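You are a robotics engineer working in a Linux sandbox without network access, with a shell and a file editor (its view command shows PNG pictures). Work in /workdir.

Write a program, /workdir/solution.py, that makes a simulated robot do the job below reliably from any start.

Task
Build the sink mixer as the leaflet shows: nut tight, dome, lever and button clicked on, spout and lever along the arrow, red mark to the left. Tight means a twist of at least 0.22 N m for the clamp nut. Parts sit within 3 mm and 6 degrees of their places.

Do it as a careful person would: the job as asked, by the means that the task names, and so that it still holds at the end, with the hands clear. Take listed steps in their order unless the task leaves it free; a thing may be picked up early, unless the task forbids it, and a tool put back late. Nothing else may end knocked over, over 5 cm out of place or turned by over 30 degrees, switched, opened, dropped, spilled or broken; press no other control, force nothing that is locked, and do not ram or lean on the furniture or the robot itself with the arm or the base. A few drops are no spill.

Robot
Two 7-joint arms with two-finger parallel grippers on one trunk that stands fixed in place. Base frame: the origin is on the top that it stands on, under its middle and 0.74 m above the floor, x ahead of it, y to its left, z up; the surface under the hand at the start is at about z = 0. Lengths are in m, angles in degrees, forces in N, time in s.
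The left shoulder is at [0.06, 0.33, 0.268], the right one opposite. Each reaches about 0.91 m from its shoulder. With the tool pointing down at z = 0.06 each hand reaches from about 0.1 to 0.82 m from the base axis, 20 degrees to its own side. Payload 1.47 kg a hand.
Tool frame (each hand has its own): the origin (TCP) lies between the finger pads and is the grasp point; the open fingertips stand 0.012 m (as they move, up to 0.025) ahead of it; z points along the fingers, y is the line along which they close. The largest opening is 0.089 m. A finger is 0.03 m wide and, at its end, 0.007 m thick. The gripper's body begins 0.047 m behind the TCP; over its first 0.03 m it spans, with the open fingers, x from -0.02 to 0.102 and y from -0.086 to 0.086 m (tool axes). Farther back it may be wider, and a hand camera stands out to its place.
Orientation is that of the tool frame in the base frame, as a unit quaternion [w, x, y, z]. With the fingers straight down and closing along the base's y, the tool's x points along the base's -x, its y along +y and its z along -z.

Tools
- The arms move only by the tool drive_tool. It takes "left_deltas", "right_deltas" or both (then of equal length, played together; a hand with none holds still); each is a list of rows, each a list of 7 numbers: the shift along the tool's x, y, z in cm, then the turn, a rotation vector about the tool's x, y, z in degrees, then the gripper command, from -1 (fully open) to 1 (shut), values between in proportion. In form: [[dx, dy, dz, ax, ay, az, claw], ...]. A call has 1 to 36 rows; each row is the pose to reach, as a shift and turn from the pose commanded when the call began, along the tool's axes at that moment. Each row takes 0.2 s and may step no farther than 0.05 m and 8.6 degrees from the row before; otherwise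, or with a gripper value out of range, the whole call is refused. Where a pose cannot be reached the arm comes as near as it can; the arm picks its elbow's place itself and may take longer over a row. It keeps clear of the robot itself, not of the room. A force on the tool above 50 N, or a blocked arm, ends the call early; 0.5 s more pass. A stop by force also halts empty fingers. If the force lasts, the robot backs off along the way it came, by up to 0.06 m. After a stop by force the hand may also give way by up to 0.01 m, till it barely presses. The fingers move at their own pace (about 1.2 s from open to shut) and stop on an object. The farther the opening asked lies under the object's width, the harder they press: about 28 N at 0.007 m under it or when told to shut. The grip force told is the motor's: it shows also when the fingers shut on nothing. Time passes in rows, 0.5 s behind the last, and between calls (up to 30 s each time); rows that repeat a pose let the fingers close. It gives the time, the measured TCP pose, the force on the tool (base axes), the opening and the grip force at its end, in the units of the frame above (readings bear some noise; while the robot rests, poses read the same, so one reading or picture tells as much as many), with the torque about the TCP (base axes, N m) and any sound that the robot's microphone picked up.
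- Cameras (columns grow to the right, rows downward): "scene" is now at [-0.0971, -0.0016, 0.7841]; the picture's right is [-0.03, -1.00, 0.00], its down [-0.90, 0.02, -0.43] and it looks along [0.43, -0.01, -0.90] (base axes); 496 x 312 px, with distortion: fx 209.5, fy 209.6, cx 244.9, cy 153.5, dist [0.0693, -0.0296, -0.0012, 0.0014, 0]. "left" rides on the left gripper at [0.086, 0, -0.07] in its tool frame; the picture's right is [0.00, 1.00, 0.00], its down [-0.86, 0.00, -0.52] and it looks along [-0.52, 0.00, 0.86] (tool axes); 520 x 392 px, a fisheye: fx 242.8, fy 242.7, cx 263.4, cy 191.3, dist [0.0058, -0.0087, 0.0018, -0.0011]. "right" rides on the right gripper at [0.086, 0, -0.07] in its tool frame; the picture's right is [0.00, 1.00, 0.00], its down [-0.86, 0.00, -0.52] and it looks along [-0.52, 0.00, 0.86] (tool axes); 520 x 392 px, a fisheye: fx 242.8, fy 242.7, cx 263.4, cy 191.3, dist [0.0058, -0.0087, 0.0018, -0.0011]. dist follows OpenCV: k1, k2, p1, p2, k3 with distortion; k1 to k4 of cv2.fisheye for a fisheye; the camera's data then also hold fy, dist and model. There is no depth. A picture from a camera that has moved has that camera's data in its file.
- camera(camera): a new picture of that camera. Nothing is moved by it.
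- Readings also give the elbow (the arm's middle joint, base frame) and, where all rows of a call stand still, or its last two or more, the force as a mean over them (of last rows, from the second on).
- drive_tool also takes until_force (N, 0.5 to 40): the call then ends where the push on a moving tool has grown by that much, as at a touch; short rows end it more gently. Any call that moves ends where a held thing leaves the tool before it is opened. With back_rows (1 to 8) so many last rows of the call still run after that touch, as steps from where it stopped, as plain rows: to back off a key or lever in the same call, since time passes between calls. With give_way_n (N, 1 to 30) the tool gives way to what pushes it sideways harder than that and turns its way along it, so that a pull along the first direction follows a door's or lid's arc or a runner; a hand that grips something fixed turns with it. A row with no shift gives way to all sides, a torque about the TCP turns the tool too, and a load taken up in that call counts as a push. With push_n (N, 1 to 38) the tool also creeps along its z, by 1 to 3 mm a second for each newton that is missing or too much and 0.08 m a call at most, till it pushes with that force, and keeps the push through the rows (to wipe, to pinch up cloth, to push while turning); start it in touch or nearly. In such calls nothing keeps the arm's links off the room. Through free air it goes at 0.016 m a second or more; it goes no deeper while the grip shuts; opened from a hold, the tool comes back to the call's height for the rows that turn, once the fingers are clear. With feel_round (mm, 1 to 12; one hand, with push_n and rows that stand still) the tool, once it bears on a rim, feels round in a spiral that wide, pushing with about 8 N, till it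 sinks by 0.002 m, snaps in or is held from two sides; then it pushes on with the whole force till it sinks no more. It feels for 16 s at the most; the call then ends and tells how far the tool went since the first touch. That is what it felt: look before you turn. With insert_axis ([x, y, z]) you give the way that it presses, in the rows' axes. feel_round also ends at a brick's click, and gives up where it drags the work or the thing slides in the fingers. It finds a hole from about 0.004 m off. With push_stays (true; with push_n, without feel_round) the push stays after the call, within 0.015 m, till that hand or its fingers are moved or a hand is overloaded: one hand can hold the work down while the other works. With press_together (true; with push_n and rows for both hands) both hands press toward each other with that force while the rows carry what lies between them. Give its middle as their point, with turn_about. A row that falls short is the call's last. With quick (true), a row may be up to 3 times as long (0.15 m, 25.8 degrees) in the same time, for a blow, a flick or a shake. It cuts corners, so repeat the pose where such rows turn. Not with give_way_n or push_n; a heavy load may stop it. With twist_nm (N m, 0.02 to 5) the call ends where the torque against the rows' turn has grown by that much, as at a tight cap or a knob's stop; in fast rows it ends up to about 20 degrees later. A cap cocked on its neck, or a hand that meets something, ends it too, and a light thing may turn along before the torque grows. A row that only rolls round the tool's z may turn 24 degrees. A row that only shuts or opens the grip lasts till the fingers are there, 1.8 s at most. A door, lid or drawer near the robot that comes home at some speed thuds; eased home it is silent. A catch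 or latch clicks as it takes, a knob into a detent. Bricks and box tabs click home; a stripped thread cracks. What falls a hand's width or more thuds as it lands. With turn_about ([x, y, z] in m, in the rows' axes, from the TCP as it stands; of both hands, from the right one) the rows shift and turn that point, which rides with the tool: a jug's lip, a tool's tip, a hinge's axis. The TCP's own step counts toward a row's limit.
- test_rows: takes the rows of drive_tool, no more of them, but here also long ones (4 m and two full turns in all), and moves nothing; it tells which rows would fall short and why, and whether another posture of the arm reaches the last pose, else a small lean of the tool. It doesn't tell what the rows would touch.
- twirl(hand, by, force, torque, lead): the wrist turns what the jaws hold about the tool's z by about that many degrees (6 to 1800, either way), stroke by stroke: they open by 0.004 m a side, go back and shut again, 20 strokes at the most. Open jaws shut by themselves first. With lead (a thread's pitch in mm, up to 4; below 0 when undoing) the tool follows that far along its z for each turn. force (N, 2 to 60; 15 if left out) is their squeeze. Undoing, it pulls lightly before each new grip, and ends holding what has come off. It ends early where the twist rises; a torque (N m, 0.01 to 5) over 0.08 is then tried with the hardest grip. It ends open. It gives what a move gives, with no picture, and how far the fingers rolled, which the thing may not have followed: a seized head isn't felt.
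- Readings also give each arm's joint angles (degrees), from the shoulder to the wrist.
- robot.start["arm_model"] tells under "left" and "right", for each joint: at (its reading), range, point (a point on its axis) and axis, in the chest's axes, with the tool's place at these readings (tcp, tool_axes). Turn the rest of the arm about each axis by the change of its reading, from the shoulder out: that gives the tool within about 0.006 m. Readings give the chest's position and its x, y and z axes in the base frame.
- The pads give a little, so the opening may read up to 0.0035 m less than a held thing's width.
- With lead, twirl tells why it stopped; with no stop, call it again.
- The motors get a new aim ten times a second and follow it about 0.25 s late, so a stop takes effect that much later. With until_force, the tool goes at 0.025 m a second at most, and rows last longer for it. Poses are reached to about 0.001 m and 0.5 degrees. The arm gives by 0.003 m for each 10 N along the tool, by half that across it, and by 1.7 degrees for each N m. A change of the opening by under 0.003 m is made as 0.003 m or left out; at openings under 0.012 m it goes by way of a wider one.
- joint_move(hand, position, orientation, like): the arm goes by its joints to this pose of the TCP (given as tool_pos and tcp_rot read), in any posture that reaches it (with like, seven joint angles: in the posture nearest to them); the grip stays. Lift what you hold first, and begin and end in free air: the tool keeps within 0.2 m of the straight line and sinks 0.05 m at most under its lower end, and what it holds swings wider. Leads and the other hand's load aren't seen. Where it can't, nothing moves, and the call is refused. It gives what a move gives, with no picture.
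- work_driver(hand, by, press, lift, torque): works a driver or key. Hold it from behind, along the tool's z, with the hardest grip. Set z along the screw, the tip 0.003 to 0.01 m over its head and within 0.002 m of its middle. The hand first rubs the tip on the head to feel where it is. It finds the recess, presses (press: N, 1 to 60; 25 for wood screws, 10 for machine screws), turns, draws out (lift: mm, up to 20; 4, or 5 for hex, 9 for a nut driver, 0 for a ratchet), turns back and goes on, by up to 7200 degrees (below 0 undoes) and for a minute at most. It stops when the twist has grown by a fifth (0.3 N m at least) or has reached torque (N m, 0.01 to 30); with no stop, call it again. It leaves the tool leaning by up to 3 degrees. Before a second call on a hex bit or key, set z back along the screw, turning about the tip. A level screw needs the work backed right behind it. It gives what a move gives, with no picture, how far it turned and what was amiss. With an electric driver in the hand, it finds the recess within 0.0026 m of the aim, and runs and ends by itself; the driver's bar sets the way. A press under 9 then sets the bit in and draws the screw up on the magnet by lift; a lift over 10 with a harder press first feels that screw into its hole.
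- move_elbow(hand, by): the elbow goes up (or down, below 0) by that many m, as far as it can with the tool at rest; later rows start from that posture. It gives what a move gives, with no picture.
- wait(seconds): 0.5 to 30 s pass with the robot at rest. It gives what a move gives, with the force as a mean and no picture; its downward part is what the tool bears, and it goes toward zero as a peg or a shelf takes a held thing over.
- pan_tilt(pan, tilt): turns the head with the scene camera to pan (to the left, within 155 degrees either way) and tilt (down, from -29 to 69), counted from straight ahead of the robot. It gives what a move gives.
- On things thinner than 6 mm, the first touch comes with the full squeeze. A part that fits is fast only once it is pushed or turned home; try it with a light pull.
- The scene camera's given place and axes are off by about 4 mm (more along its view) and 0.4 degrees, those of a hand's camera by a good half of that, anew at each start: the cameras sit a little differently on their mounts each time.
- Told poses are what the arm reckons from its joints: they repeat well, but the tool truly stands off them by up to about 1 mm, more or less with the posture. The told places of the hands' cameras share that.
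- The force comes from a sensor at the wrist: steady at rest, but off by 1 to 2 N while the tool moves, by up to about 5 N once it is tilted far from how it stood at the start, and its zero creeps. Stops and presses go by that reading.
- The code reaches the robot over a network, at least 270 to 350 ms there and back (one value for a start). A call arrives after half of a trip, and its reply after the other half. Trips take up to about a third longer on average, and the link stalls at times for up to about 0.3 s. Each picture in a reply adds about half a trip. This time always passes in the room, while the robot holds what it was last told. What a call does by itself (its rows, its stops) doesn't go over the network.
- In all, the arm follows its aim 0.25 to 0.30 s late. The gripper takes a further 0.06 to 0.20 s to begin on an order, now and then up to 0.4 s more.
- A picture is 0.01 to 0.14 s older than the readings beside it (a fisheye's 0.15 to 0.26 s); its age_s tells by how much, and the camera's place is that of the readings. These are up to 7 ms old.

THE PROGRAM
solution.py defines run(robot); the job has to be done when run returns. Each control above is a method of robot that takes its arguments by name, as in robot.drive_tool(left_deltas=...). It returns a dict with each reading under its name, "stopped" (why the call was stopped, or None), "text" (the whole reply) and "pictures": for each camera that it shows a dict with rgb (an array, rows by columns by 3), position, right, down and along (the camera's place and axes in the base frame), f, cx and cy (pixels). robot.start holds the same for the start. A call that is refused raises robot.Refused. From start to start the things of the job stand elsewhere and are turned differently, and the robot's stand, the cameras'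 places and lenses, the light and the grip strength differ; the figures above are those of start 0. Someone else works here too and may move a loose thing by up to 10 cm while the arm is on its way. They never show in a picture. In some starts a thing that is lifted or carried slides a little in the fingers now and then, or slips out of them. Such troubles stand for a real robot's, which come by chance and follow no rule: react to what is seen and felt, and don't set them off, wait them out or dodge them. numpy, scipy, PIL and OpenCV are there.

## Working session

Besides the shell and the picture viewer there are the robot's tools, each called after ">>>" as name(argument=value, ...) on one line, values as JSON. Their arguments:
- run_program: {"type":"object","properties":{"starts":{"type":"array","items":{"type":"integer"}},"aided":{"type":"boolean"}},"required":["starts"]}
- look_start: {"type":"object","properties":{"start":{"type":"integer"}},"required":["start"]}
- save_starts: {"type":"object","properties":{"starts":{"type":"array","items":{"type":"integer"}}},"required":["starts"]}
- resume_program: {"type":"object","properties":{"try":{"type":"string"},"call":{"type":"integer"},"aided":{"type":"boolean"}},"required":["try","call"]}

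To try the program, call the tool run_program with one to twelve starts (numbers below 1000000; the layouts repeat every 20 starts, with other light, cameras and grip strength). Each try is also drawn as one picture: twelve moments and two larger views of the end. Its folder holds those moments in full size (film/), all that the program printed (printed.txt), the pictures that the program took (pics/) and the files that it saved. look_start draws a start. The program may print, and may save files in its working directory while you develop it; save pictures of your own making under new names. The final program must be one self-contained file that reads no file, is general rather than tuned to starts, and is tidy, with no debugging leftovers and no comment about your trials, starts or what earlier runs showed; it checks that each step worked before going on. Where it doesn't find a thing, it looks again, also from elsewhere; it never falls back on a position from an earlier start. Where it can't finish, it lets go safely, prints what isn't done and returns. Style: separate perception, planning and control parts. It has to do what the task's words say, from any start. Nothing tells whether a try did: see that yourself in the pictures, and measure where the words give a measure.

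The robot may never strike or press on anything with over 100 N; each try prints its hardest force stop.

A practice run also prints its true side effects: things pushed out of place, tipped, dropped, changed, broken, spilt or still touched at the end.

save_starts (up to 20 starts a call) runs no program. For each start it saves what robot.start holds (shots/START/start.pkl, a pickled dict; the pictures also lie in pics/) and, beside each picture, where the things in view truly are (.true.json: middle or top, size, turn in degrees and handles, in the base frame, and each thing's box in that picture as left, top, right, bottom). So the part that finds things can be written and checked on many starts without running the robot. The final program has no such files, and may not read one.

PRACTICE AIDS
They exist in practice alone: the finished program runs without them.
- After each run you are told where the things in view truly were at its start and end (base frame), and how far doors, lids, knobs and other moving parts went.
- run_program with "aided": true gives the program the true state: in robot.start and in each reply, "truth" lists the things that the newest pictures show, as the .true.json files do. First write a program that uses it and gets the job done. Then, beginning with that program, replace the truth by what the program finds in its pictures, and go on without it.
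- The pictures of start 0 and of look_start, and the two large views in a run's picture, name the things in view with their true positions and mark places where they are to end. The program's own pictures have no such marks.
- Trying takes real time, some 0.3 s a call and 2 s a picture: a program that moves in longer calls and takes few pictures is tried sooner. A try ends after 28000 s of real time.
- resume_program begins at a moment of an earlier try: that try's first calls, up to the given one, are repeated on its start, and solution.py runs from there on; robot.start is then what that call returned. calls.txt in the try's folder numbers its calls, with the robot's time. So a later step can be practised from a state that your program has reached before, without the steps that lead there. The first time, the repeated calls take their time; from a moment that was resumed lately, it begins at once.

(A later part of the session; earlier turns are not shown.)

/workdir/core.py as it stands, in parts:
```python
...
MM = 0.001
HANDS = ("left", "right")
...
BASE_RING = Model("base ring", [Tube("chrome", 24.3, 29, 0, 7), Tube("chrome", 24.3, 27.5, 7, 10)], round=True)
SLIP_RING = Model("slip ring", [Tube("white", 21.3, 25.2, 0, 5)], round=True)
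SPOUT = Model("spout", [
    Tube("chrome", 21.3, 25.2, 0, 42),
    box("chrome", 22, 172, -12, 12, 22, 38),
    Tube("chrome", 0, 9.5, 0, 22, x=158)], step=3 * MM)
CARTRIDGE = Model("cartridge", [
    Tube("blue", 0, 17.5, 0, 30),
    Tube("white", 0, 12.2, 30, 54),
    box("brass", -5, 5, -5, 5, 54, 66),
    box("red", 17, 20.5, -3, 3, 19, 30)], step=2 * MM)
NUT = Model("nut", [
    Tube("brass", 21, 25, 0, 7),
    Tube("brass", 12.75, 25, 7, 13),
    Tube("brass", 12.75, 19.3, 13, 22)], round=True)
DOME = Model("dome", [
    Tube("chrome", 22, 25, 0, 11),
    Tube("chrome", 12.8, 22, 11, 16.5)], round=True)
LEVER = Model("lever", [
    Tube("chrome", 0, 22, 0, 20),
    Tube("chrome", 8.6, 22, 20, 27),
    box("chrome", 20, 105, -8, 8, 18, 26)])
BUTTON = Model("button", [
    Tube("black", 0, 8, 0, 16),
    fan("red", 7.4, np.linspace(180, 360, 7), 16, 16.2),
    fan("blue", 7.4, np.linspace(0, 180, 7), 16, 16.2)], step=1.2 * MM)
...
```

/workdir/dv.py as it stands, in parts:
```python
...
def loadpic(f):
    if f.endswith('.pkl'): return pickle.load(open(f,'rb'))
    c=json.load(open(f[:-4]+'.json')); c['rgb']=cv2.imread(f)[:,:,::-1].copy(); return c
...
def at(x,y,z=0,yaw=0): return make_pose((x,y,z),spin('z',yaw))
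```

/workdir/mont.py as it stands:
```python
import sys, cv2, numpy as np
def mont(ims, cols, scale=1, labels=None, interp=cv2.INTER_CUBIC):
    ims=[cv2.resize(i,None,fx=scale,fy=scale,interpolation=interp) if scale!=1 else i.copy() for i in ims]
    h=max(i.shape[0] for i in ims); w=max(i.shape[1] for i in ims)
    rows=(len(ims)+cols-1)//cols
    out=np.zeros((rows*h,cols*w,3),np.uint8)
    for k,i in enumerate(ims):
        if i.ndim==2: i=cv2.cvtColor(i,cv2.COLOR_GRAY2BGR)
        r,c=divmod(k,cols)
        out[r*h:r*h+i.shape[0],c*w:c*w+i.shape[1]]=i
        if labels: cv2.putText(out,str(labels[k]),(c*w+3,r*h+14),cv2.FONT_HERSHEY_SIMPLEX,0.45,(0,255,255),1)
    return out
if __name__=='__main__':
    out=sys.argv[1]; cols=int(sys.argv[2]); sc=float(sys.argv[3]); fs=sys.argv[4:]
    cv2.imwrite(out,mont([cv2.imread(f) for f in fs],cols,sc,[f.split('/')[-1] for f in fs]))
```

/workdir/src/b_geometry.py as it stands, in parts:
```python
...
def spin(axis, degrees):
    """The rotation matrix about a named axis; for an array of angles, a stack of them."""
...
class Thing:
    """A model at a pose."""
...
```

View /workdir/v/m.png

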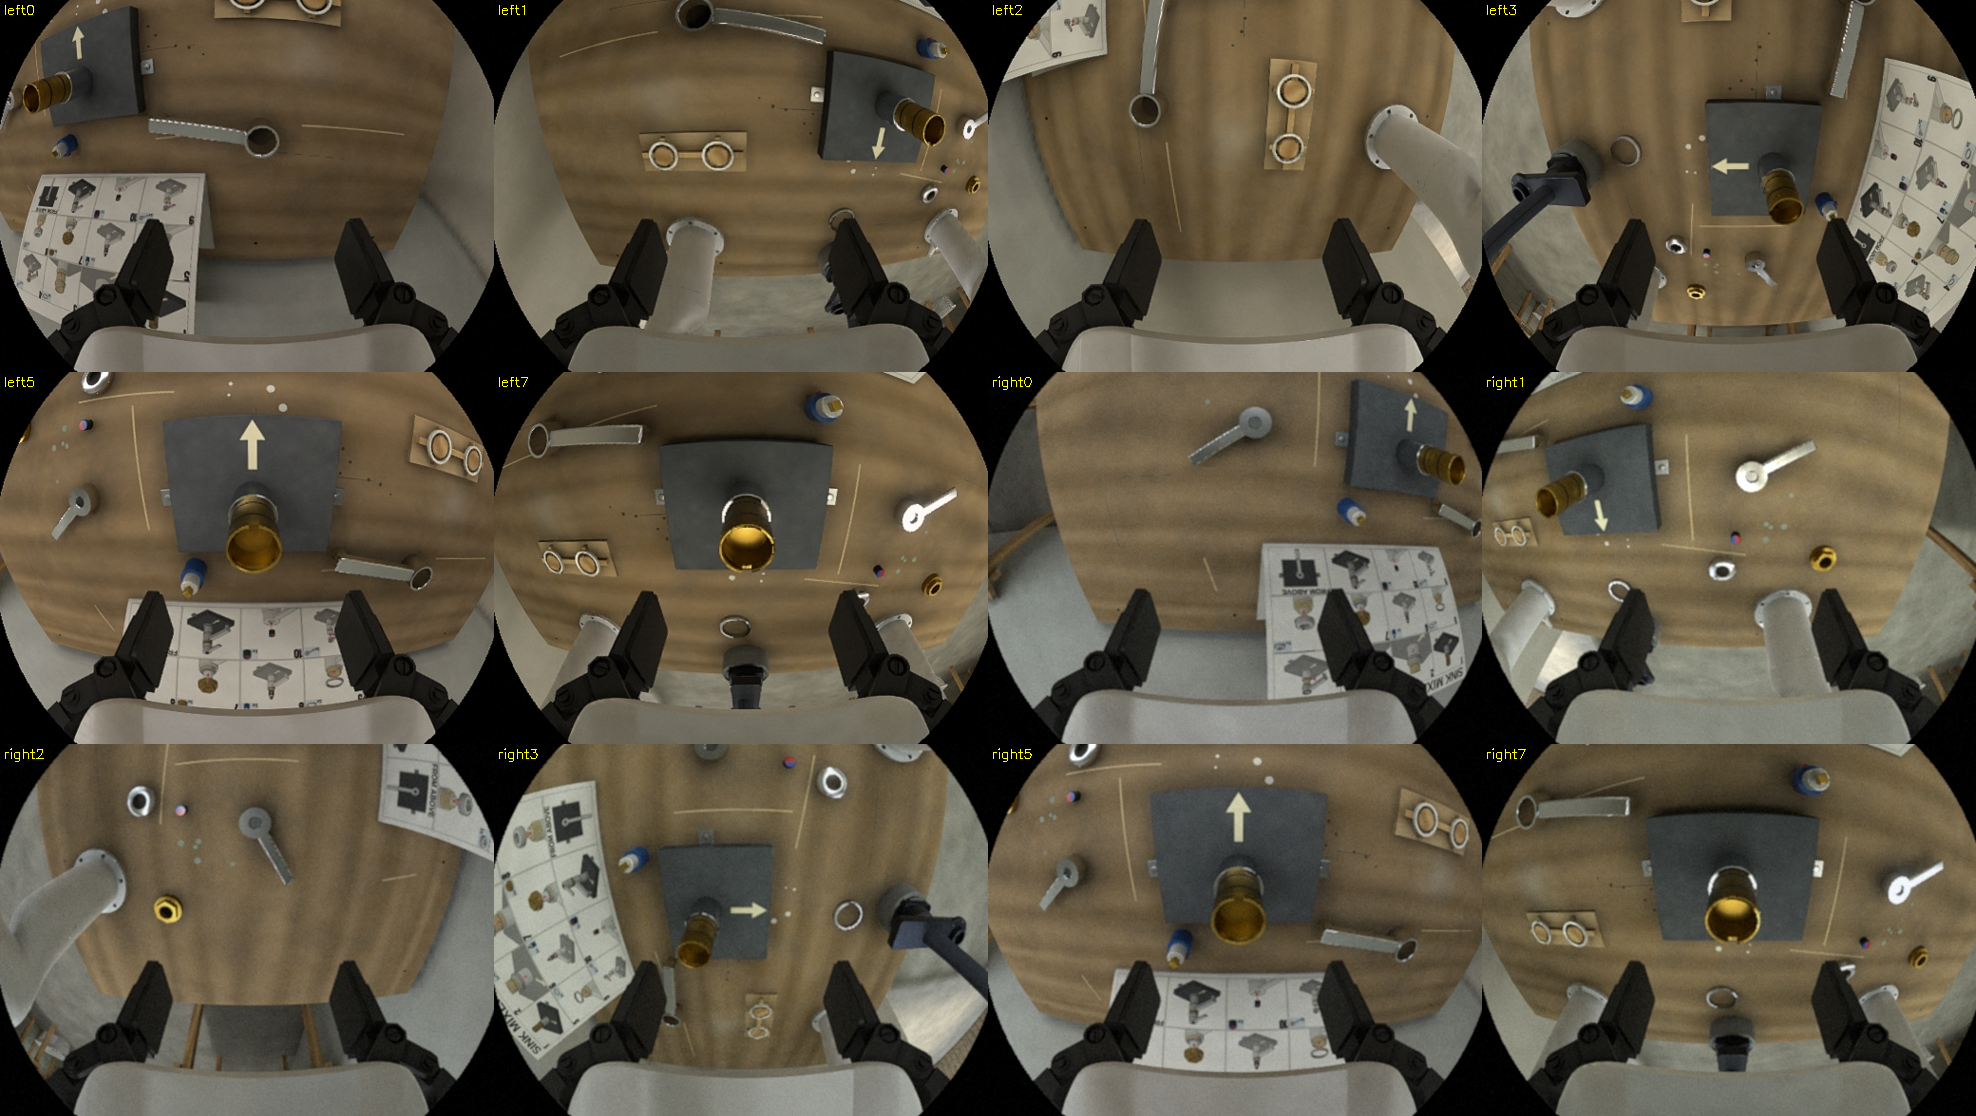

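>>> run_program(starts=[0,21,42,63,85,106,127,149,172,193,216,239], aided=true)

```text
start 0: the program ran to its end; ended at 97 s after 36 calls; force stops 0; side effects: none; picture: runs/034_start0/film.png
truly, at the start (base frame, m): base ring middle [0.189, 0.269, 0.005], turned 114.0 degrees; slip ring middle [0.324, 0.41, 0.021], turned -75.0 degrees; swivel spout middle [0.495, 0.35, 0.021], turned -177.0 degrees; slip ring middle [0.347, 0.323, 0.021], turned -75.0 degrees; tap cartridge middle [0.241, -0.167, 0.033], turned -170.0 degrees; clamp nut middle [0.318, -0.307, 0.011], turned -8.0 degrees; dome cover middle [0.119, -0.143, 0.008], turned -8.0 degrees; tap lever middle [0.379, -0.15, 0.014], turned -106.0 degrees; index button middle [0.314, -0.24, 0.008], turned 18.0 degrees; mixer leaflet middle [0.662, 0.045, 0.133], turned -91.0 degrees; ring rest middle [0.335, 0.367, 0.012], turned -75.0 degrees
truly, at the end (base frame, m): base ring middle [0.189, 0.269, 0.005], turned 114.0 degrees; slip ring middle [0.324, 0.41, 0.021], turned -75.0 degrees; swivel spout middle [0.495, 0.35, 0.021], turned -177.0 degrees; slip ring middle [0.347, 0.323, 0.021], turned -75.0 degrees; tap cartridge middle [0.241, -0.167, 0.033], turned -170.0 degrees; clamp nut middle [0.318, -0.307, 0.011], turned -8.0 degrees; dome cover middle [0.119, -0.143, 0.008], turned -8.0 degrees; tap lever middle [0.379, -0.15, 0.014], turned -106.0 degrees; index button middle [0.314, -0.24, 0.008], turned 18.0 degrees; ring rest middle [0.335, 0.367, 0.012], turned -75.0 degrees
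left 1 20.3 [14.0, -17.9, -4.4, 126.6, -1.4, 71.4, -169.7]
left 2 25.7 [21.7, -37.3, 0.4, 141.1, 0.1, 76.2, 22.0]
left 3 29.4 [7.1, -39.4, -0.9, 142.3, -0.5, 77.0, -83.7]
left 4 35.2 [44.2, -25.8, 1.7, 133.1, 0.7, 72.6, 135.3]
left 5 37.5 [50.6, -3.8, -3.0, 122.6, 0.1, 61.3, 137.8]
left 6 44.4 [52.8, -3.8, -4.9, 122.7, -0.5, 61.1, -131.7]
left 7 47.8 [48.4, -3.7, -0.6, 122.4, -0.1, 61.5, -42.3]
left 8 51.2 [44.1, -3.8, 3.5, 122.6, 0.5, 61.3, 47.4]
right 1 62.0 [15.1, -18.1, -5.4, 126.7, -1.8, 71.4, -169.4]
right 2 67.4 [21.7, -37.4, 0.5, 141.1, 0.1, 76.2, 22.1]
right 3 71.1 [7.1, -39.4, -0.8, 142.3, -0.4, 77.1, -83.4]
right 4 77.0 [44.2, -25.7, 1.9, 132.9, 0.5, 72.8, 135.7]
right 5 79.1 [50.6, -3.7, -2.8, 122.6, -0.2, 61.2, 137.7]
right 6 86.0 [52.8, -3.7, -5.0, 122.5, -0.3, 61.5, -132.0]
right 7 89.4 [48.3, -3.8, -0.7, 122.7, 0.1, 61.2, -42.4]
right 8 92.9 [44.0, -3.9, 3.6, 122.6, 0.2, 61.2, 47.7]

start 21: the program ran to its end; ended at 96 s after 36 calls; force stops 0; side effects: none; picture: runs/034_start21/film.png
truly, at the start (base frame, m): base ring middle [0.174, -0.083, 0.005], turned -124.0 degrees; slip ring middle [0.234, 0.205, 0.021], turned -66.0 degrees; swivel spout middle [0.475, 0.162, 0.021], turned -9.0 degrees; slip ring middle [0.27, 0.123, 0.021], turned -66.0 degrees; tap cartridge middle [0.48, -0.118, 0.033], turned 81.0 degrees; clamp nut middle [0.232, -0.394, 0.011], turned 175.0 degrees; dome cover middle [0.291, -0.25, 0.008], turned 41.0 degrees; tap lever middle [0.48, -0.306, 0.014], turned -15.0 degrees; index button middle [0.413, -0.238, 0.008], turned 177.0 degrees; ring rest middle [0.252, 0.164, 0.012], turned -66.0 degrees; mixer leaflet middle [0.649, -0.08, 0.133], turned -87.0 degrees
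truly, at the end (base frame, m): base ring middle [0.174, -0.083, 0.005], turned -124.0 degrees; slip ring middle [0.234, 0.205, 0.021], turned -66.0 degrees; swivel spout middle [0.475, 0.162, 0.021], turned -9.0 degrees; slip ring middle [0.27, 0.123, 0.021], turned -66.0 degrees; tap cartridge middle [0.48, -0.118, 0.033], turned 81.0 degrees; clamp nut middle [0.232, -0.394, 0.011], turned 175.0 degrees; dome cover middle [0.291, -0.25, 0.008], turned 41.0 degrees; tap lever middle [0.48, -0.306, 0.014], turned -15.0 degrees; index button middle [0.413, -0.238, 0.008], turned 177.0 degrees
left 1 20.3 [15.1, -17.9, -5.3, 126.5, -1.9, 71.6, -169.4]
left 2 25.6 [21.9, -37.3, 0.4, 141.0, 0.0, 76.2, 22.3]
left 3 29.4 [6.9, -39.4, -0.6, 142.3, -0.3, 77.0, -83.5]
left 4 35.3 [43.8, -25.7, 2.0, 133.0, 0.9, 72.5, 135.4]
left 5 37.5 [51.7, -3.7, -4.0, 122.5, -0.3, 61.3, 137.9]
left 6 44.3 [53.6, -3.8, -5.8, 122.7, -0.3, 61.1, -132.1]
left 7 47.8 [49.0, -3.9, -1.2, 122.7, -0.2, 61.2, -41.9]
left 8 51.1 [44.6, -3.7, 3.0, 122.5, 0.2, 61.4, 47.7]
right 1 61.8 [13.8, -18.0, -4.2, 126.5, -1.4, 71.6, -169.8]
right 2 67.2 [22.0, -37.3, 0.3, 141.1, 0.0, 76.1, 22.1]
right 3 70.8 [7.1, -39.4, -0.9, 142.3, -0.4, 77.1, -83.6]
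right 4 76.7 [44.3, -25.4, 1.7, 132.7, 0.6, 72.9, 135.4]
right 5 78.8 [50.3, -3.7, -2.4, 122.5, -0.4, 61.3, 138.2]
right 6 85.6 [52.5, -3.9, -4.6, 122.7, -0.4, 61.2, -131.9]
right 7 89.1 [48.0, -3.8, -0.2, 122.6, -0.1, 61.3, -42.3]
right 8 92.7 [43.7, -3.8, 3.9, 122.5, 0.4, 61.4, 47.3]

start 42: the program ran to its end; ended at 95 s after 36 calls; force stops 0; side effects: none; picture: runs/034_start42/film.png
truly, at the start (base frame, m): base ring middle [0.495, 0.129, 0.005], turned 0.0 degrees; slip ring middle [0.325, 0.327, 0.021], turned -118.0 degrees; swivel spout middle [0.513, 0.409, 0.021], turned 65.0 degrees; slip ring middle [0.283, 0.248, 0.021], turned -118.0 degrees; tap cartridge middle [0.159, 0.047, 0.033], turned -93.0 degrees; clamp nut middle [0.364, -0.261, 0.011], turned 101.0 degrees; dome cover middle [0.487, 0.019, 0.008], turned -63.0 degrees; tap lever middle [0.459, -0.115, 0.014], turned -100.0 degrees; index button middle [0.317, -0.198, 0.008], turned 5.0 degrees; ring rest middle [0.304, 0.287, 0.012], turned -118.0 degrees; mixer leaflet middle [0.661, 0.039, 0.133], turned -91.0 degrees
truly, at the end (base frame, m): base ring middle [0.495, 0.129, 0.005], turned 0.0 degrees; slip ring middle [0.325, 0.327, 0.021], turned -118.0 degrees; swivel spout middle [0.513, 0.409, 0.021], turned 65.0 degrees; slip ring middle [0.283, 0.248, 0.021], turned -118.0 degrees; tap cartridge middle [0.159, 0.047, 0.033], turned -93.0 degrees; clamp nut middle [0.364, -0.261, 0.011], turned 101.0 degrees; dome cover middle [0.487, 0.019, 0.008], turned -63.0 degrees; tap lever middle [0.459, -0.115, 0.014], turned -100.0 degrees; index button middle [0.317, -0.198, 0.008], turned 5.0 degrees; ring rest middle [0.304, 0.287, 0.012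], turned -118.0 degrees
left 1 20.1 [15.3, -18.0, -5.6, 126.5, -1.9, 71.5, -169.5]
left 2 25.4 [21.8, -37.3, 0.4, 141.1, 0.1, 76.2, 22.3]
left 3 29.0 [6.9, -39.4, -0.7, 142.3, -0.2, 77.1, -83.8]
left 4 34.8 [44.5, -25.4, 1.4, 132.8, 0.5, 72.8, 135.5]
left 5 37.0 [50.1, -3.7, -2.5, 122.5, 0.0, 61.3, 137.5]
left 6 43.7 [52.5, -3.8, -4.7, 122.6, -0.2, 61.3, -132.0]
left 7 47.1 [48.0, -3.9, -0.3, 122.7, 0.0, 61.1, -42.1]
left 8 50.4 [43.7, -3.8, 4.0, 122.7, 0.2, 61.1, 47.9]
right 1 61.0 [14.5, -18.0, -4.9, 126.6, -1.6, 71.5, -169.6]
right 2 66.3 [21.7, -37.4, 0.3, 141.1, 0.2, 76.1, 21.8]
right 3 69.9 [7.1, -39.4, -0.9, 142.3, -0.4, 77.1, -83.4]
right 4 75.7 [44.5, -25.6, 1.5, 132.9, 0.6, 72.7, 135.5]
right 5 77.8 [51.0, -3.9, -3.2, 122.8, -0.2, 61.1, 138.0]
right 6 84.6 [53.3, -4.0, -5.4, 122.9, -0.5, 60.8, -131.7]
right 7 87.9 [48.7, -3.8, -1.0, 122.5, -0.2, 61.3, -41.9]
right 8 91.2 [44.4, -3.9, 3.1, 122.8, 0.5, 61.2, 47.2]

start 63: the program ran to its end; ended at 94 s after 36 calls; force stops 0; side effects: none; picture: runs/034_start63/film.png
truly, at the start (base frame, m): base ring middle [0.159, 0.249, 0.005], turned -26.0 degrees; slip ring middle [0.32, 0.301, 0.021], turned -84.0 degrees; swivel spout middle [0.416, 0.165, 0.021], turned -180.0 degrees; slip ring middle [0.33, 0.211, 0.021], turned -84.0 degrees; tap cartridge middle [0.112, -0.07, 0.033], turned -9.0 degrees; clamp nut middle [0.188, -0.357, 0.011], turned -125.0 degrees; dome cover middle [0.327, 0.103, 0.008], turned -161.0 degrees; tap lever middle [0.335, -0.354, 0.014], turned -11.0 degrees; index button middle [0.32, -0.222, 0.008], turned 60.0 degrees; mixer leaflet middle [0.611, -0.04, 0.133], turned -88.0 degrees; ring rest middle [0.325, 0.256, 0.012], turned -84.0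 degrees
truly, at the end (base frame, m): base ring middle [0.159, 0.249, 0.005], turned -26.0 degrees; slip ring middle [0.32, 0.301, 0.021], turned -84.0 degrees; swivel spout middle [0.416, 0.165, 0.021], turned -180.0 degrees; slip ring middle [0.33, 0.211, 0.021], turned -84.0 degrees; tap cartridge middle [0.112, -0.07, 0.033], turned -9.0 degrees; clamp nut middle [0.188, -0.357, 0.011], turned -125.0 degrees; dome cover middle [0.327, 0.103, 0.008], turned -161.0 degrees; tap lever middle [0.335, -0.354, 0.014], turned -11.0 degrees; index button middle [0.32, -0.222, 0.008], turned 60.0 degrees; ring rest middle [0.325, 0.256, 0.012], turned -84.0 degrees
left 1 20.0 [16.0, -18.0, -6.0, 126.5, -2.2, 71.5, -169.2]
left 2 25.3 [21.6, -37.3, 0.4, 141.0, 0.2, 76.3, 22.0]
left 3 28.8 [7.2, -39.3, -0.7, 142.3, -0.7, 77.2, -83.4]
left 4 34.6 [43.7, -25.8, 2.2, 133.2, 0.8, 72.4, 135.3]
left 5 36.5 [50.9, -3.6, -3.2, 122.2, 0.0, 61.7, 137.5]
left 6 43.3 [53.3, -3.8, -5.5, 122.6, -0.2, 61.3, -132.0]
left 7 46.6 [48.8, -3.8, -1.0, 122.7, -0.1, 61.1, -42.3]
left 8 49.9 [44.4, -3.7, 3.3, 122.5, 0.1, 61.4, 47.5]
right 1 60.5 [15.6, -18.2, -5.7, 126.7, -2.0, 71.4, -169.0]
right 2 65.8 [21.7, -37.4, 0.3, 141.1, 0.2, 76.3, 21.9]
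right 3 69.3 [6.9, -39.5, -0.7, 142.3, -0.3, 77.1, -83.4]
right 4 75.1 [44.2, -25.5, 1.7, 132.9, 0.5, 72.8, 135.8]
right 5 77.0 [50.8, -3.8, -3.0, 122.5, -0.1, 61.4, 137.9]
right 6 83.8 [52.9, -4.0, -5.1, 122.8, -0.3, 61.0, -131.8]
right 7 87.1 [48.4, -3.8, -0.6, 122.7, -0.2, 61.1, -41.8]
right 8 90.3 [44.1, -3.7, 3.5, 122.4, 0.3, 61.5, 47.4]

start 85: the program ran to its end; ended at 93 s after 36 calls; force stops 0; side effects: none; picture: runs/034_start85/film.png
truly, at the start (base frame, m): base ring middle [0.461, 0.152, 0.005], turned -139.0 degrees; slip ring middle [0.216, 0.333, 0.021], turned -63.0 degrees; swivel spout middle [0.493, 0.309, 0.021], turned -162.0 degrees; slip ring middle [0.257, 0.253, 0.021], turned -63.0 degrees; tap cartridge middle [0.22, -0.186, 0.033], turned -91.0 degrees; clamp nut middle [0.24, -0.279, 0.011], turned 99.0 degrees; dome cover middle [0.229, -0.036, 0.008], turned 9.0 degrees; tap lever middle [0.431, -0.146, 0.014], turned 74.0 degrees; index button middle [0.403, -0.376, 0.008], turned -142.0 degrees; mixer leaflet middle [0.647, -0.06, 0.133], turned -85.0 degrees; ring rest middle [0.236, 0.293, 0.012], turned -63.0 degrees
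truly, at the end (base frame, m): base ring middle [0.461, 0.152, 0.005], turned -139.0 degrees; slip ring middle [0.216, 0.333, 0.021], turned -63.0 degrees; swivel spout middle [0.493, 0.309, 0.021], turned -162.0 degrees; slip ring middle [0.257, 0.253, 0.021], turned -63.0 degrees; tap cartridge middle [0.22, -0.186, 0.033], turned -91.0 degrees; clamp nut middle [0.24, -0.279, 0.011], turned 99.0 degrees; dome cover middle [0.229, -0.036, 0.008], turned 9.0 degrees; tap lever middle [0.431, -0.146, 0.014], turned 74.0 degrees; index button middle [0.403, -0.376, 0.008], turned -142.0 degrees; ring rest middle [0.236, 0.293, 0.012], turned -63.0 degrees
left 1 20.1 [15.8, -18.1, -5.9, 126.6, -2.1, 71.4, -169.1]
left 2 25.3 [22.0, -37.2, 0.2, 141.1, -0.1, 76.1, 22.3]
left 3 28.8 [7.1, -39.4, -1.0, 142.3, -0.4, 77.1, -83.7]
left 4 34.5 [44.2, -25.7, 1.7, 133.0, 0.7, 72.6, 135.5]
left 5 36.4 [50.3, -3.9, -2.5, 122.7, -0.2, 61.2, 137.8]
left 6 43.1 [52.5, -3.7, -4.6, 122.5, -0.5, 61.3, -131.7]
left 7 46.3 [48.1, -3.6, -0.4, 122.3, 0.0, 61.6, -42.4]
left 8 49.5 [43.9, -3.9, 3.7, 122.7, 0.5, 61.2, 47.5]
right 1 60.2 [15.9, -18.0, -6.1, 126.6, -2.0, 71.5, -169.3]
right 2 65.3 [21.6, -37.3, 0.5, 141.0, 0.1, 76.3, 21.9]
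right 3 68.9 [6.9, -39.4, -0.6, 142.4, -0.4, 77.0, -83.6]
right 4 74.6 [44.3, -25.5, 1.7, 132.9, 0.5, 72.8, 135.7]
right 5 76.5 [51.0, -3.7, -3.3, 122.5, -0.2, 61.3, 137.7]
right 6 83.2 [53.2, -4.0, -5.5, 122.9, -0.1, 61.0, -132.1]
right 7 86.4 [48.6, -4.0, -0.9, 122.8, -0.2, 61.1, -42.3]
right 8 89.6 [44.2, -3.8, 3.4, 122.6, 0.2, 61.3, 47.6]

start 106: the program ran to its end; ended at 96 s after 36 calls; force stops 0; side effects: none; picture: runs/034_start106/film.png
truly, at the start (base frame, m): base ring middle [0.14, 0.11, 0.005], turned 73.0 degrees; slip ring middle [0.265, 0.242, 0.021], turned -96.0 degrees; swivel spout middle [0.421, 0.192, 0.021], turned 8.0 degrees; slip ring middle [0.256, 0.152, 0.021], turned -96.0 degrees; tap cartridge middle [0.075, -0.162, 0.033], turned 74.0 degrees; clamp nut middle [0.198, -0.415, 0.011], turned -41.0 degrees; dome cover middle [0.462, -0.073, 0.008], turned -38.0 degrees; tap lever middle [0.423, -0.259, 0.014], turned 21.0 degrees; index button middle [0.301, -0.302, 0.008], turned -110.0 degrees; ring rest middle [0.261, 0.197, 0.012], turned -96.0 degrees; mixer leaflet middle [0.615, -0.063, 0.133], turned -90.0 degrees
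truly, at the end (base frame, m): base ring middle [0.14, 0.11, 0.005], turned 73.0 degrees; slip ring middle [0.265, 0.242, 0.021], turned -96.0 degrees; swivel spout middle [0.421, 0.192, 0.021], turned 8.0 degrees; slip ring middle [0.256, 0.152, 0.021], turned -96.0 degrees; tap cartridge middle [0.075, -0.162, 0.033], turned 74.0 degrees; clamp nut middle [0.198, -0.415, 0.011], turned -41.0 degrees; dome cover middle [0.462, -0.073, 0.008], turned -38.0 degrees; tap lever middle [0.423, -0.259, 0.014], turned 21.0 degrees; index button middle [0.301, -0.302, 0.008], turned -110.0 degrees; ring rest middle [0.261, 0.197, 0.012], turned -96.0 degrees
left 1 20.2 [15.0, -18.0, -5.2, 126.5, -1.7, 71.5, -169.4]
left 2 25.6 [21.6, -37.2, 0.4, 141.1, 0.2, 76.1, 21.9]
left 3 29.3 [7.1, -39.5, -0.8, 142.4, -0.4, 77.1, -83.2]
left 4 35.2 [44.2, -25.8, 1.5, 133.1, 0.9, 72.5, 135.3]
left 5 37.3 [50.1, -3.6, -2.4, 122.3, 0.0, 61.6, 137.7]
left 6 44.2 [52.3, -4.0, -4.5, 122.8, -0.3, 61.0, -131.8]
left 7 47.5 [47.8, -3.8, -0.1, 122.7, -0.1, 61.2, -42.0]
left 8 50.9 [43.6, -3.8, 4.0, 122.5, 0.4, 61.4, 47.5]
right 1 61.5 [14.3, -18.1, -4.5, 126.7, -1.7, 71.3, -169.4]
right 2 66.9 [21.8, -37.3, 0.3, 141.0, 0.2, 76.3, 21.9]
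right 3 70.6 [6.9, -39.4, -0.7, 142.3, -0.3, 77.1, -83.4]
right 4 76.5 [43.7, -25.7, 2.2, 133.0, 0.8, 72.8, 135.3]
right 5 78.6 [50.5, -3.9, -2.7, 122.7, -0.1, 61.2, 137.7]
right 6 85.4 [52.6, -3.8, -4.8, 122.6, -0.4, 61.4, -132.0]
right 7 88.8 [48.1, -3.8, -0.5, 122.6, 0.1, 61.3, -42.4]
right 8 92.1 [43.8, -4.1, 3.8, 123.1, 0.5, 60.9, 47.2]

start 127: the program ran to its end; ended at 94 s after 36 calls; force stops 0; side effects: none; picture: runs/034_start127/film.png
truly, at the start (base frame, m): base ring middle [0.483, 0.296, 0.005], turned 13.0 degrees; slip ring middle [0.21, 0.195, 0.021], turned -55.0 degrees; swivel spout middle [0.487, 0.013, 0.021], turned 12.0 degrees; slip ring middle [0.262, 0.122, 0.021], turned -55.0 degrees; tap cartridge middle [0.179, -0.106, 0.033], turned -144.0 degrees; clamp nut middle [0.284, -0.466, 0.011], turned -109.0 degrees; dome cover middle [0.257, -0.277, 0.008], turned 60.0 degrees; tap lever middle [0.455, -0.323, 0.014], turned -62.0 degrees; index button middle [0.291, -0.341, 0.008], turned 173.0 degrees; ring rest middle [0.236, 0.158, 0.012], turned -55.0 degrees; mixer leaflet middle [0.664, -0.095, 0.133], turned -91.0 degrees
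truly, at the end (base frame, m): base ring middle [0.483, 0.296, 0.005], turned 13.0 degrees; slip ring middle [0.21, 0.195, 0.021], turned -55.0 degrees; swivel spout middle [0.487, 0.013, 0.021], turned 12.0 degrees; slip ring middle [0.262, 0.122, 0.021], turned -55.0 degrees; tap cartridge middle [0.179, -0.106, 0.033], turned -144.0 degrees; clamp nut middle [0.284, -0.466, 0.011], turned -109.0 degrees; dome cover middle [0.257, -0.277, 0.008], turned 60.0 degrees; tap lever middle [0.455, -0.323, 0.014], turned -62.0 degrees; index button middle [0.291, -0.341, 0.008], turned 173.0 degrees
left 1 20.3 [15.7, -18.0, -5.8, 126.6, -2.0, 71.5, -169.1]
left 2 25.7 [21.6, -37.4, 0.5, 141.0, 0.2, 76.3, 22.2]
left 3 29.3 [7.0, -39.5, -0.8, 142.4, -0.4, 77.1, -83.6]
left 4 35.0 [44.9, -25.5, 1.1, 132.8, 0.4, 72.9, 135.8]
left 5 37.1 [49.9, -4.0, -2.2, 122.8, 0.0, 61.0, 137.8]
left 6 43.8 [52.3, -3.8, -4.6, 122.5, -0.2, 61.4, -132.1]
left 7 47.1 [47.9, -3.9, -0.2, 122.7, 0.1, 61.1, -42.4]
left 8 50.3 [43.6, -3.9, 4.1, 122.8, 0.2, 61.0, 47.7]
right 1 60.8 [14.0, -18.1, -4.2, 126.7, -1.6, 71.3, -169.6]
right 2 66.0 [21.5, -37.4, 0.6, 141.1, 0.3, 76.2, 22.0]
right 3 69.6 [7.1, -39.5, -0.9, 142.3, -0.4, 77.2, -83.7]
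right 4 75.4 [43.9, -25.6, 2.0, 133.0, 0.7, 72.7, 135.6]
right 5 77.3 [50.1, -3.6, -2.4, 122.4, -0.1, 61.5, 137.7]
right 6 84.0 [52.0, -3.9, -4.3, 122.8, -0.2, 60.9, -132.0]
right 7 87.3 [47.7, -3.7, 0.1, 122.6, -0.3, 61.2, -42.1]
right 8 90.5 [43.4, -3.9, 4.3, 122.7, 0.1, 61.2, 47.7]

start 149: the program ran to its end; ended at 96 s after 36 calls; force stops 0; side effects: none; picture: runs/034_start149/film.png
truly, at the start (base frame, m): base ring middle [0.174, -0.06, 0.005], turned 56.0 degrees; slip ring middle [0.358, 0.304, 0.021], turned -101.0 degrees; swivel spout middle [0.58, 0.329, 0.021], turned -109.0 degrees; slip ring middle [0.342, 0.216, 0.021], turned -101.0 degrees; tap cartridge middle [0.449, 0.048, 0.033], turned -38.0 degrees; clamp nut middle [0.27, -0.347, 0.011], turned 149.0 degrees; dome cover middle [0.383, -0.403, 0.008], turned -138.0 degrees; tap lever middle [0.47, -0.261, 0.014], turned 101.0 degrees; index button middle [0.334, -0.321, 0.008], turned 3.0 degrees; mixer leaflet middle [0.656, 0.016, 0.133], turned -90.0 degrees; ring rest middle [0.35, 0.26, 0.012], turned -101.0 degrees
truly, at the end (base frame, m): base ring middle [0.174, -0.06, 0.005], turned 56.0 degrees; slip ring middle [0.358, 0.304, 0.021], turned -101.0 degrees; swivel spout middle [0.58, 0.329, 0.021], turned -109.0 degrees; slip ring middle [0.342, 0.216, 0.021], turned -101.0 degrees; tap cartridge middle [0.449, 0.048, 0.033], turned -38.0 degrees; clamp nut middle [0.27, -0.347, 0.011], turned 149.0 degrees; dome cover middle [0.383, -0.403, 0.008], turned -138.0 degrees; tap lever middle [0.47, -0.261, 0.014], turned 101.0 degrees; index button middle [0.334, -0.321, 0.008], turned 3.0 degrees; ring rest middle [0.35, 0.26, 0.012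], turned -101.0 degrees
left 1 20.3 [14.0, -17.9, -4.5, 126.4, -1.4, 71.5, -169.7]
left 2 25.7 [21.5, -37.5, 0.5, 141.1, 0.3, 76.2, 22.1]
left 3 29.4 [6.9, -39.4, -0.7, 142.3, -0.4, 77.0, -83.4]
left 4 35.2 [43.8, -25.6, 2.1, 133.0, 0.8, 72.7, 135.4]
left 5 37.3 [52.5, -3.9, -4.8, 122.7, -0.2, 61.2, 137.8]
left 6 44.2 [54.4, -4.0, -6.5, 122.8, -0.6, 61.1, -131.8]
left 7 47.6 [49.8, -3.8, -2.1, 122.6, -0.1, 61.3, -42.2]
left 8 50.9 [45.4, -4.0, 2.3, 122.8, 0.3, 61.1, 47.7]
right 1 61.9 [14.0, -18.0, -4.4, 126.5, -1.4, 71.5, -169.9]
right 2 67.2 [21.4, -37.5, 0.8, 141.2, 0.2, 76.2, 21.9]
right 3 70.9 [7.2, -39.5, -0.8, 142.3, -0.4, 77.1, -83.6]
right 4 76.8 [43.4, -25.7, 2.4, 133.1, 1.0, 72.7, 135.5]
right 5 78.9 [50.3, -3.7, -2.6, 122.4, 0.0, 61.5, 137.7]
right 6 85.7 [52.5, -3.9, -4.7, 122.6, -0.3, 61.3, -132.0]
right 7 89.2 [48.0, -3.9, -0.3, 122.7, 0.0, 61.2, -42.2]
right 8 92.5 [43.7, -3.9, 3.9, 122.7, 0.4, 61.1, 47.4]

start 172: the program ran to its end; ended at 97 s after 36 calls; force stops 0; side effects: none; picture: runs/034_start172/film.png
truly, at the start (base frame, m): base ring middle [0.205, -0.037, 0.005], turned 20.0 degrees; slip ring middle [0.411, 0.291, 0.021], turned -122.0 degrees; swivel spout middle [0.552, 0.261, 0.021], turned 158.0 degrees; slip ring middle [0.362, 0.215, 0.021], turned -122.0 degrees; tap cartridge middle [0.221, 0.086, 0.033], turned 64.0 degrees; clamp nut middle [0.284, -0.367, 0.011], turned -73.0 degrees; dome cover middle [0.496, -0.047, 0.008], turned -74.0 degrees; tap lever middle [0.421, -0.293, 0.014], turned -180.0 degrees; index button middle [0.256, -0.21, 0.008], turned 3.0 degrees; mixer leaflet middle [0.651, -0.104, 0.133], turned -90.0 degrees; ring rest middle [0.386, 0.253, 0.012], turned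 -122.0 degrees
truly, at the end (base frame, m): base ring middle [0.205, -0.037, 0.005], turned 20.0 degrees; slip ring middle [0.411, 0.291, 0.021], turned -122.0 degrees; swivel spout middle [0.552, 0.261, 0.021], turned 158.0 degrees; slip ring middle [0.362, 0.215, 0.021], turned -122.0 degrees; tap cartridge middle [0.221, 0.086, 0.033], turned 64.0 degrees; clamp nut middle [0.284, -0.367, 0.011], turned -73.0 degrees; dome cover middle [0.496, -0.047, 0.008], turned -74.0 degrees; tap lever middle [0.421, -0.293, 0.014], turned -180.0 degrees; index button middle [0.256, -0.21, 0.008], turned 3.0 degrees; ring rest middle [0.386, 0.253, 0.012], turned -122.0 degrees
left 1 20.4 [15.6, -18.1, -5.9, 126.5, -1.7, 71.5, -169.4]
left 2 25.7 [21.6, -37.1, 0.5, 140.9, 0.2, 76.2, 21.9]
left 3 29.3 [6.8, -39.4, -0.5, 142.3, -0.4, 77.1, -83.4]
left 4 35.3 [43.8, -25.6, 2.0, 132.9, 0.8, 72.6, 135.4]
left 5 38.0 [51.0, -3.8, -3.3, 122.6, -0.1, 61.3, 137.5]
left 6 45.6 [53.5, -4.1, -5.6, 122.9, -0.4, 61.1, -131.7]
left 7 49.0 [48.9, -3.9, -1.1, 122.7, -0.1, 61.2, -42.0]
left 8 52.3 [44.4, -3.9, 3.2, 122.8, 0.3, 61.1, 47.5]
right 1 62.9 [14.5, -17.9, -4.8, 126.4, -1.6, 71.5, -169.6]
right 2 68.3 [21.3, -37.4, 0.8, 141.2, 0.3, 76.2, 22.1]
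right 3 71.9 [7.0, -39.5, -0.9, 142.4, -0.4, 77.1, -83.5]
right 4 77.7 [44.5, -25.6, 1.6, 133.0, 0.5, 72.6, 135.6]
right 5 79.7 [51.4, -3.6, -3.6, 122.3, -0.2, 61.6, 137.7]
right 6 86.5 [53.5, -4.0, -5.6, 122.8, -0.6, 61.1, -131.7]
right 7 89.8 [48.9, -4.0, -1.2, 122.9, 0.1, 60.9, -42.3]
right 8 93.1 [44.6, -3.9, 3.1, 122.7, 0.3, 61.2, 47.6]

start 193: the program ran to its end; ended at 99 s after 36 calls; force stops 0; side effects: none; picture: runs/034_start193/film.png
truly, at the start (base frame, m): base ring middle [0.172, 0.169, 0.005], turned 52.0 degrees; slip ring middle [0.333, 0.385, 0.021], turned -102.0 degrees; swivel spout middle [0.441, 0.274, 0.021], turned 9.0 degrees; slip ring middle [0.315, 0.297, 0.021], turned -102.0 degrees; tap cartridge middle [0.13, 0.028, 0.033], turned 60.0 degrees; clamp nut middle [0.072, -0.2, 0.011], turned 166.0 degrees; dome cover middle [0.391, -0.22, 0.008], turned -48.0 degrees; tap lever middle [0.424, -0.078, 0.014], turned 116.0 degrees; index button middle [0.238, -0.213, 0.008], turned -158.0 degrees; mixer leaflet middle [0.609, 0.05, 0.133], turned -90.0 degrees; ring rest middle [0.324, 0.341, 0.012], turned -102.0 degrees
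truly, at the end (base frame, m): base ring middle [0.172, 0.169, 0.005], turned 52.0 degrees; slip ring middle [0.333, 0.385, 0.021], turned -102.0 degrees; swivel spout middle [0.441, 0.274, 0.021], turned 9.0 degrees; slip ring middle [0.315, 0.297, 0.021], turned -102.0 degrees; tap cartridge middle [0.13, 0.028, 0.033], turned 60.0 degrees; clamp nut middle [0.072, -0.2, 0.011], turned 166.0 degrees; dome cover middle [0.391, -0.22, 0.008], turned -48.0 degrees; tap lever middle [0.424, -0.078, 0.014], turned 116.0 degrees; index button middle [0.238, -0.213, 0.008], turned -158.0 degrees; ring rest middle [0.324, 0.341, 0.012], turned -102.0 degrees
left 1 20.4 [15.4, -18.0, -5.6, 126.5, -1.9, 71.5, -169.3]
left 2 25.9 [21.6, -37.3, 0.3, 141.1, 0.3, 76.2, 22.0]
left 3 29.6 [6.9, -39.4, -0.8, 142.3, -0.3, 77.1, -83.6]
left 4 35.5 [44.2, -25.5, 1.9, 132.8, 0.6, 72.8, 135.6]
left 5 38.3 [50.4, -4.1, -2.6, 122.9, -0.2, 61.1, 137.8]
left 6 46.1 [53.0, -4.1, -5.1, 122.8, -0.3, 61.0, -132.0]
left 7 49.6 [48.4, -3.9, -0.6, 122.8, -0.2, 61.0, -42.1]
left 8 53.1 [44.1, -3.8, 3.6, 122.5, 0.3, 61.4, 47.6]
right 1 63.8 [13.8, -18.1, -4.2, 126.8, -1.6, 71.2, -169.5]
right 2 69.1 [21.6, -37.3, 0.6, 141.1, 0.2, 76.1, 21.9]
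right 3 72.8 [7.0, -39.4, -0.8, 142.4, -0.3, 77.1, -83.5]
right 4 78.8 [44.4, -25.5, 1.6, 132.9, 0.5, 72.8, 135.8]
right 5 80.9 [50.3, -3.9, -2.6, 122.7, 0.0, 61.2, 137.7]
right 6 87.9 [52.6, -4.0, -4.9, 122.7, -0.1, 61.2, -132.1]
right 7 91.3 [48.1, -4.0, -0.4, 122.8, -0.1, 61.0, -42.3]
right 8 94.8 [43.8, -3.8, 3.9, 122.6, 0.1, 61.2, 47.9]

start 216: the program ran to its end; ended at 92 s after 36 calls; force stops 0; side effects: none; picture: runs/034_start216/film.png
truly, at the start (base frame, m): base ring middle [0.181, -0.058, 0.005], turned -55.0 degrees; slip ring middle [0.279, 0.214, 0.021], turned -76.0 degrees; swivel spout middle [0.456, 0.199, 0.021], turned -9.0 degrees; slip ring middle [0.3, 0.127, 0.021], turned -76.0 degrees; tap cartridge middle [0.309, -0.21, 0.033], turned 162.0 degrees; clamp nut middle [0.283, -0.422, 0.011], turned 8.0 degrees; dome cover middle [0.322, -0.332, 0.008], turned -37.0 degrees; tap lever middle [0.531, -0.29, 0.014], turned 120.0 degrees; index button middle [0.468, -0.414, 0.008], turned -124.0 degrees; mixer leaflet middle [0.623, 0.003, 0.133], turned -92.0 degrees; ring rest middle [0.29, 0.171, 0.012], turned -76.0 degrees
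truly, at the end (base frame, m): base ring middle [0.181, -0.058, 0.005], turned -55.0 degrees; slip ring middle [0.279, 0.214, 0.021], turned -76.0 degrees; swivel spout middle [0.456, 0.199, 0.021], turned -9.0 degrees; slip ring middle [0.3, 0.127, 0.021], turned -76.0 degrees; tap cartridge middle [0.309, -0.21, 0.033], turned 162.0 degrees; clamp nut middle [0.283, -0.422, 0.011], turned 8.0 degrees; dome cover middle [0.322, -0.332, 0.008], turned -37.0 degrees; tap lever middle [0.531, -0.29, 0.014], turned 120.0 degrees; index button middle [0.468, -0.414, 0.008], turned -124.0 degrees
left 1 15.3 [16.0, -18.1, -6.1, 126.7, -2.1, 71.4, -169.2]
left 2 20.6 [21.8, -37.3, 0.3, 141.1, 0.1, 76.2, 21.9]
left 3 24.5 [7.1, -39.4, -0.8, 142.3, -0.5, 77.1, -83.3]
left 4 30.5 [44.0, -25.6, 2.0, 132.8, 0.7, 72.9, 135.5]
left 5 32.6 [50.1, -3.7, -2.4, 122.5, -0.1, 61.4, 137.7]
left 6 39.7 [52.5, -3.9, -4.6, 122.7, -0.4, 61.2, -131.9]
left 7 43.2 [48.0, -3.7, -0.3, 122.5, 0.0, 61.4, -42.2]
left 8 46.6 [43.7, -3.9, 3.8, 122.7, 0.5, 61.2, 47.3]
right 1 57.4 [13.4, -18.0, -3.8, 126.6, -1.3, 71.4, -169.9]
right 2 62.8 [21.8, -37.3, 0.4, 141.2, 0.1, 76.1, 22.1]
right 3 66.5 [6.9, -39.4, -0.7, 142.3, -0.3, 77.1, -83.3]
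right 4 72.5 [44.0, -25.6, 1.9, 133.0, 0.6, 72.7, 135.5]
right 5 74.6 [50.7, -3.7, -3.0, 122.5, -0.1, 61.3, 137.6]
right 6 81.6 [52.9, -3.8, -5.0, 122.5, -0.6, 61.4, -131.7]
right 7 85.0 [48.4, -3.8, -0.6, 122.6, -0.3, 61.2, -42.0]
right 8 88.5 [44.0, -3.7, 3.5, 122.5, 0.3, 61.4, 47.6]

start 239: the program ran to its end; ended at 93 s after 36 calls; force stops 0; side effects: none; picture: runs/034_start239/film.png
truly, at the start (base frame, m): base ring middle [0.196, 0.077, 0.005], turned -150.0 degrees; slip ring middle [0.257, 0.381, 0.021], turned -116.0 degrees; swivel spout middle [0.475, 0.205, 0.021], turned 24.0 degrees; slip ring middle [0.218, 0.3, 0.021], turned -116.0 degrees; tap cartridge middle [0.274, -0.129, 0.033], turned 15.0 degrees; clamp nut middle [0.104, -0.048, 0.011], turned 79.0 degrees; dome cover middle [0.205, -0.043, 0.008], turned 175.0 degrees; tap lever middle [0.512, -0.037, 0.014], turned 9.0 degrees; index button middle [0.446, -0.26, 0.008], turned 145.0 degrees; ring rest middle [0.237, 0.341, 0.012], turned -116.0 degrees; mixer leaflet middle [0.659, 0.093, 0.133], turned -90.0 degrees
truly, at the end (base frame, m): base ring middle [0.196, 0.077, 0.005], turned -150.0 degrees; slip ring middle [0.257, 0.381, 0.021], turned -116.0 degrees; swivel spout middle [0.475, 0.205, 0.021], turned 24.0 degrees; slip ring middle [0.218, 0.3, 0.021], turned -116.0 degrees; tap cartridge middle [0.274, -0.129, 0.033], turned 15.0 degrees; clamp nut middle [0.104, -0.048, 0.011], turned 79.0 degrees; dome cover middle [0.205, -0.043, 0.008], turned 175.0 degrees; tap lever middle [0.512, -0.037, 0.014], turned 9.0 degrees; index button middle [0.446, -0.26, 0.008], turned 145.0 degrees; ring rest middle [0.237, 0.341, 0.012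], turned -116.0 degrees
left 1 20.2 [14.0, -18.0, -4.3, 126.6, -1.6, 71.5, -169.7]
left 2 25.4 [21.5, -37.2, 0.7, 141.0, 0.2, 76.2, 21.9]
left 3 28.9 [7.2, -39.4, -0.8, 142.4, -0.4, 77.0, -83.3]
left 4 34.6 [44.0, -25.5, 2.0, 132.8, 0.7, 72.8, 135.6]
left 5 36.5 [50.2, -3.8, -2.5, 122.6, -0.1, 61.2, 137.8]
left 6 43.2 [52.5, -4.0, -4.6, 122.9, -0.5, 60.9, -132.0]
left 7 46.5 [48.0, -4.1, -0.2, 123.0, 0.0, 60.9, -42.1]
left 8 49.7 [43.6, -3.9, 4.0, 122.8, 0.5, 61.1, 47.5]
right 1 60.3 [14.6, -18.2, -4.9, 126.8, -1.8, 71.3, -169.2]
right 2 65.5 [21.9, -37.3, 0.3, 141.1, 0.1, 76.2, 22.3]
right 3 69.1 [6.9, -39.4, -0.7, 142.3, -0.3, 77.1, -83.6]
right 4 74.8 [44.2, -25.7, 1.7, 133.0, 0.7, 72.6, 135.4]
right 5 76.7 [50.4, -3.6, -2.7, 122.4, -0.2, 61.5, 137.6]
right 6 83.5 [52.7, -3.8, -4.8, 122.6, -0.5, 61.1, -132.0]
right 7 86.7 [48.3, -3.6, -0.5, 122.4, -0.2, 61.4, -42.4]
right 8 89.9 [44.0, -3.9, 3.7, 122.7, 0.1, 61.1, 47.8]
```

```bash
cd /workdir && cat >> dv.py <<'E'
SURV=sorted(glob.glob('/workdir/runs/034_*'),key=lambda d:int(d.split('start')[1]))+['/workdir/runs/033_start4']
def truth_of(d):
    T={}
    for f in glob.glob(d+'/*.pkl'):
        for t in loadpic(f)['read'].get('truth',[]): T[(t['name'],tuple(t['centre']))]=t
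    return list(T.values())
NAMES={'base ring':BASE_RING,'slip ring':SLIP_RING,'swivel spout':SPOUT,'tap cartridge':CARTRIDGE,'clamp nut':NUT,'dome cover':DOME,'tap lever':LEVER,'index button':BUTTON}
def true_thing(t):
    m=NAMES.get(t['name'])
    if m is None: return None
    yaw=t['yaw']-90; d={'swivel spout':73.5,'tap lever':41.5,'tap cartridge':1.5}.get(t['name'],0)*MM
    c=np.array(t['centre'][:2])-d*spin('z',yaw)[:2,0]
    return Thing(m,at(*c,t['foot_top_z'][0],yaw))
E
python3 - <<'E'
from dv import *
for d in SURV:
    out=d.split('_')[1].ljust(9)
    for h in HANDS:
        W=[];Wd=[];edge=[]
        for k in range(8):
            p=loadpic(f'{d}/{h}{k}.pkl'); rgb=p['rgb'].astype(float)
            W.append(np.median(rgb[378:,220:300],(0,1))); Wd.append(np.median(rgb[30:200,100:420],(0,1)) if k<3 else [np.nan]*3)
        W=np.array(W); Wd=np.array(Wd)[:3]
        lw=np.log(W[:,[0,2]]/W[:,[1]]); ld=np.log(Wd[:,[0,2]]/Wd[:,[1]])
        out+=f" | hous {W[:,1].min():.0f}-{W[:,1].max():.0f} wood {Wd[:,1].mean():.0f} cast {lw.mean(0)} sd {lw.std(0)} wood-h {ld.mean(0)-lw.mean(0)}"
    print(out)
print({k:v for k,v in p.items() if k not in('rgb','read')})
E
```

```text
start0    | hous 105-160 wood 83 cast [ 0.02 -0.08] sd [0.01 0.02] wood-h [ 0.16 -0.22] | hous 105-137 wood 91 cast [ 0.05 -0.11] sd [0.02 0.02] wood-h [ 0.16 -0.23]
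start21   | hous 110-170 wood 97 cast [ 0.04 -0.09] sd [0.02 0.03] wood-h [ 0.15 -0.24] | hous 130-175 wood 114 cast [ 0.08 -0.11] sd [0.01 0.02] wood-h [ 0.14 -0.22]
start42   | hous 109-176 wood 102 cast [ 0.04 -0.12] sd [0.02 0.03] wood-h [ 0.15 -0.21] | hous 105-147 wood 107 cast [ 0.07 -0.15] sd [0.01 0.02] wood-h [ 0.15 -0.23]
start63   | hous 122-198 wood 102 cast [ 0.02 -0.03] sd [0.01 0.02] wood-h [ 0.15 -0.23] | hous 111-146 wood 98 cast [-0.02  0.01] sd [0.01 0.02] wood-h [ 0.14 -0.22]
start85   | hous 119-175 wood 90 cast [ 0.04 -0.11] sd [0.01 0.02] wood-h [ 0.16 -0.24] | hous 124-157 wood 95 cast [ 0.08 -0.1 ] sd [0.01 0.02] wood-h [ 0.17 -0.25]
start106  | hous 107-160 wood 90 cast [-0.02 -0.03] sd [0.01 0.02] wood-h [ 0.15 -0.23] | hous 117-159 wood 99 cast [-0.   -0.05] sd [0.01 0.02] wood-h [ 0.14 -0.22]
start127  | hous 95-145 wood 81 cast [ 0.01 -0.03] sd [0.02 0.02] wood-h [ 0.15 -0.24] | hous 116-172 wood 101 cast [ 0.02 -0.03] sd [0.01 0.02] wood-h [ 0.14 -0.19]
start149  | hous 112-174 wood 88 cast [ 0.06 -0.09] sd [0.01 0.02] wood-h [ 0.15 -0.22] | hous 126-168 wood 111 cast [ 0.07 -0.11] sd [0.01 0.02] wood-h [ 0.15 -0.21]
start172  | hous 99-146 wood 82 cast [-0.  -0.1] sd [0.01 0.02] wood-h [ 0.15 -0.24] | hous 93-134 wood 92 cast [ 0.06 -0.13] sd [0.02 0.02] wood-h [ 0.14 -0.21]
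start193  | hous 123-181 wood 87 cast [ 0.03 -0.1 ] sd [0.01 0.02] wood-h [ 0.15 -0.21] | hous 135-170 wood 113 cast [ 0.05 -0.12] sd [0.01 0.02] wood-h [ 0.15 -0.23]
start216  | hous 103-148 wood 79 cast [ 0.05 -0.11] sd [0.01 0.03] wood-h [ 0.15 -0.24] | hous 98-134 wood 82 cast [ 0.03 -0.1 ] sd [0.01 0.02] wood-h [ 0.15 -0.23]
start239  | hous 109-157 wood 81 cast [ 0.03 -0.07] sd [0.01 0.02] wood-h [ 0.15 -0.21] | hous 108-167 wood 97 cast [ 0.02 -0.05] sd [0.01 0.02] wood-h [ 0.15 -0.24]
start4    | hous 98-148 wood 81 cast [ 0.04 -0.11] sd [0.01 0.03] wood-h [ 0.16 -0.26] | hous 113-148 wood 97 cast [-0.01 -0.08] sd [0.01 0.02] wood-h [ 0.15 -0.22]
{'position': array([ 0.45, -0.  ,  0.29]), 'right': array([ 0., -1., -0.]), 'down': array([-0.85, -0.  ,  0.52]), 'along': array([-0.52,  0.  , -0.85]), 'f': 242.8, 'cx': 263.4, 'cy': 191.3, 'fy': 242.7, 'dist': array([ 0.01, -0.01,  0.  , -0.  ]), 'model': 'fisheye', 'age_s': 0.157}
```

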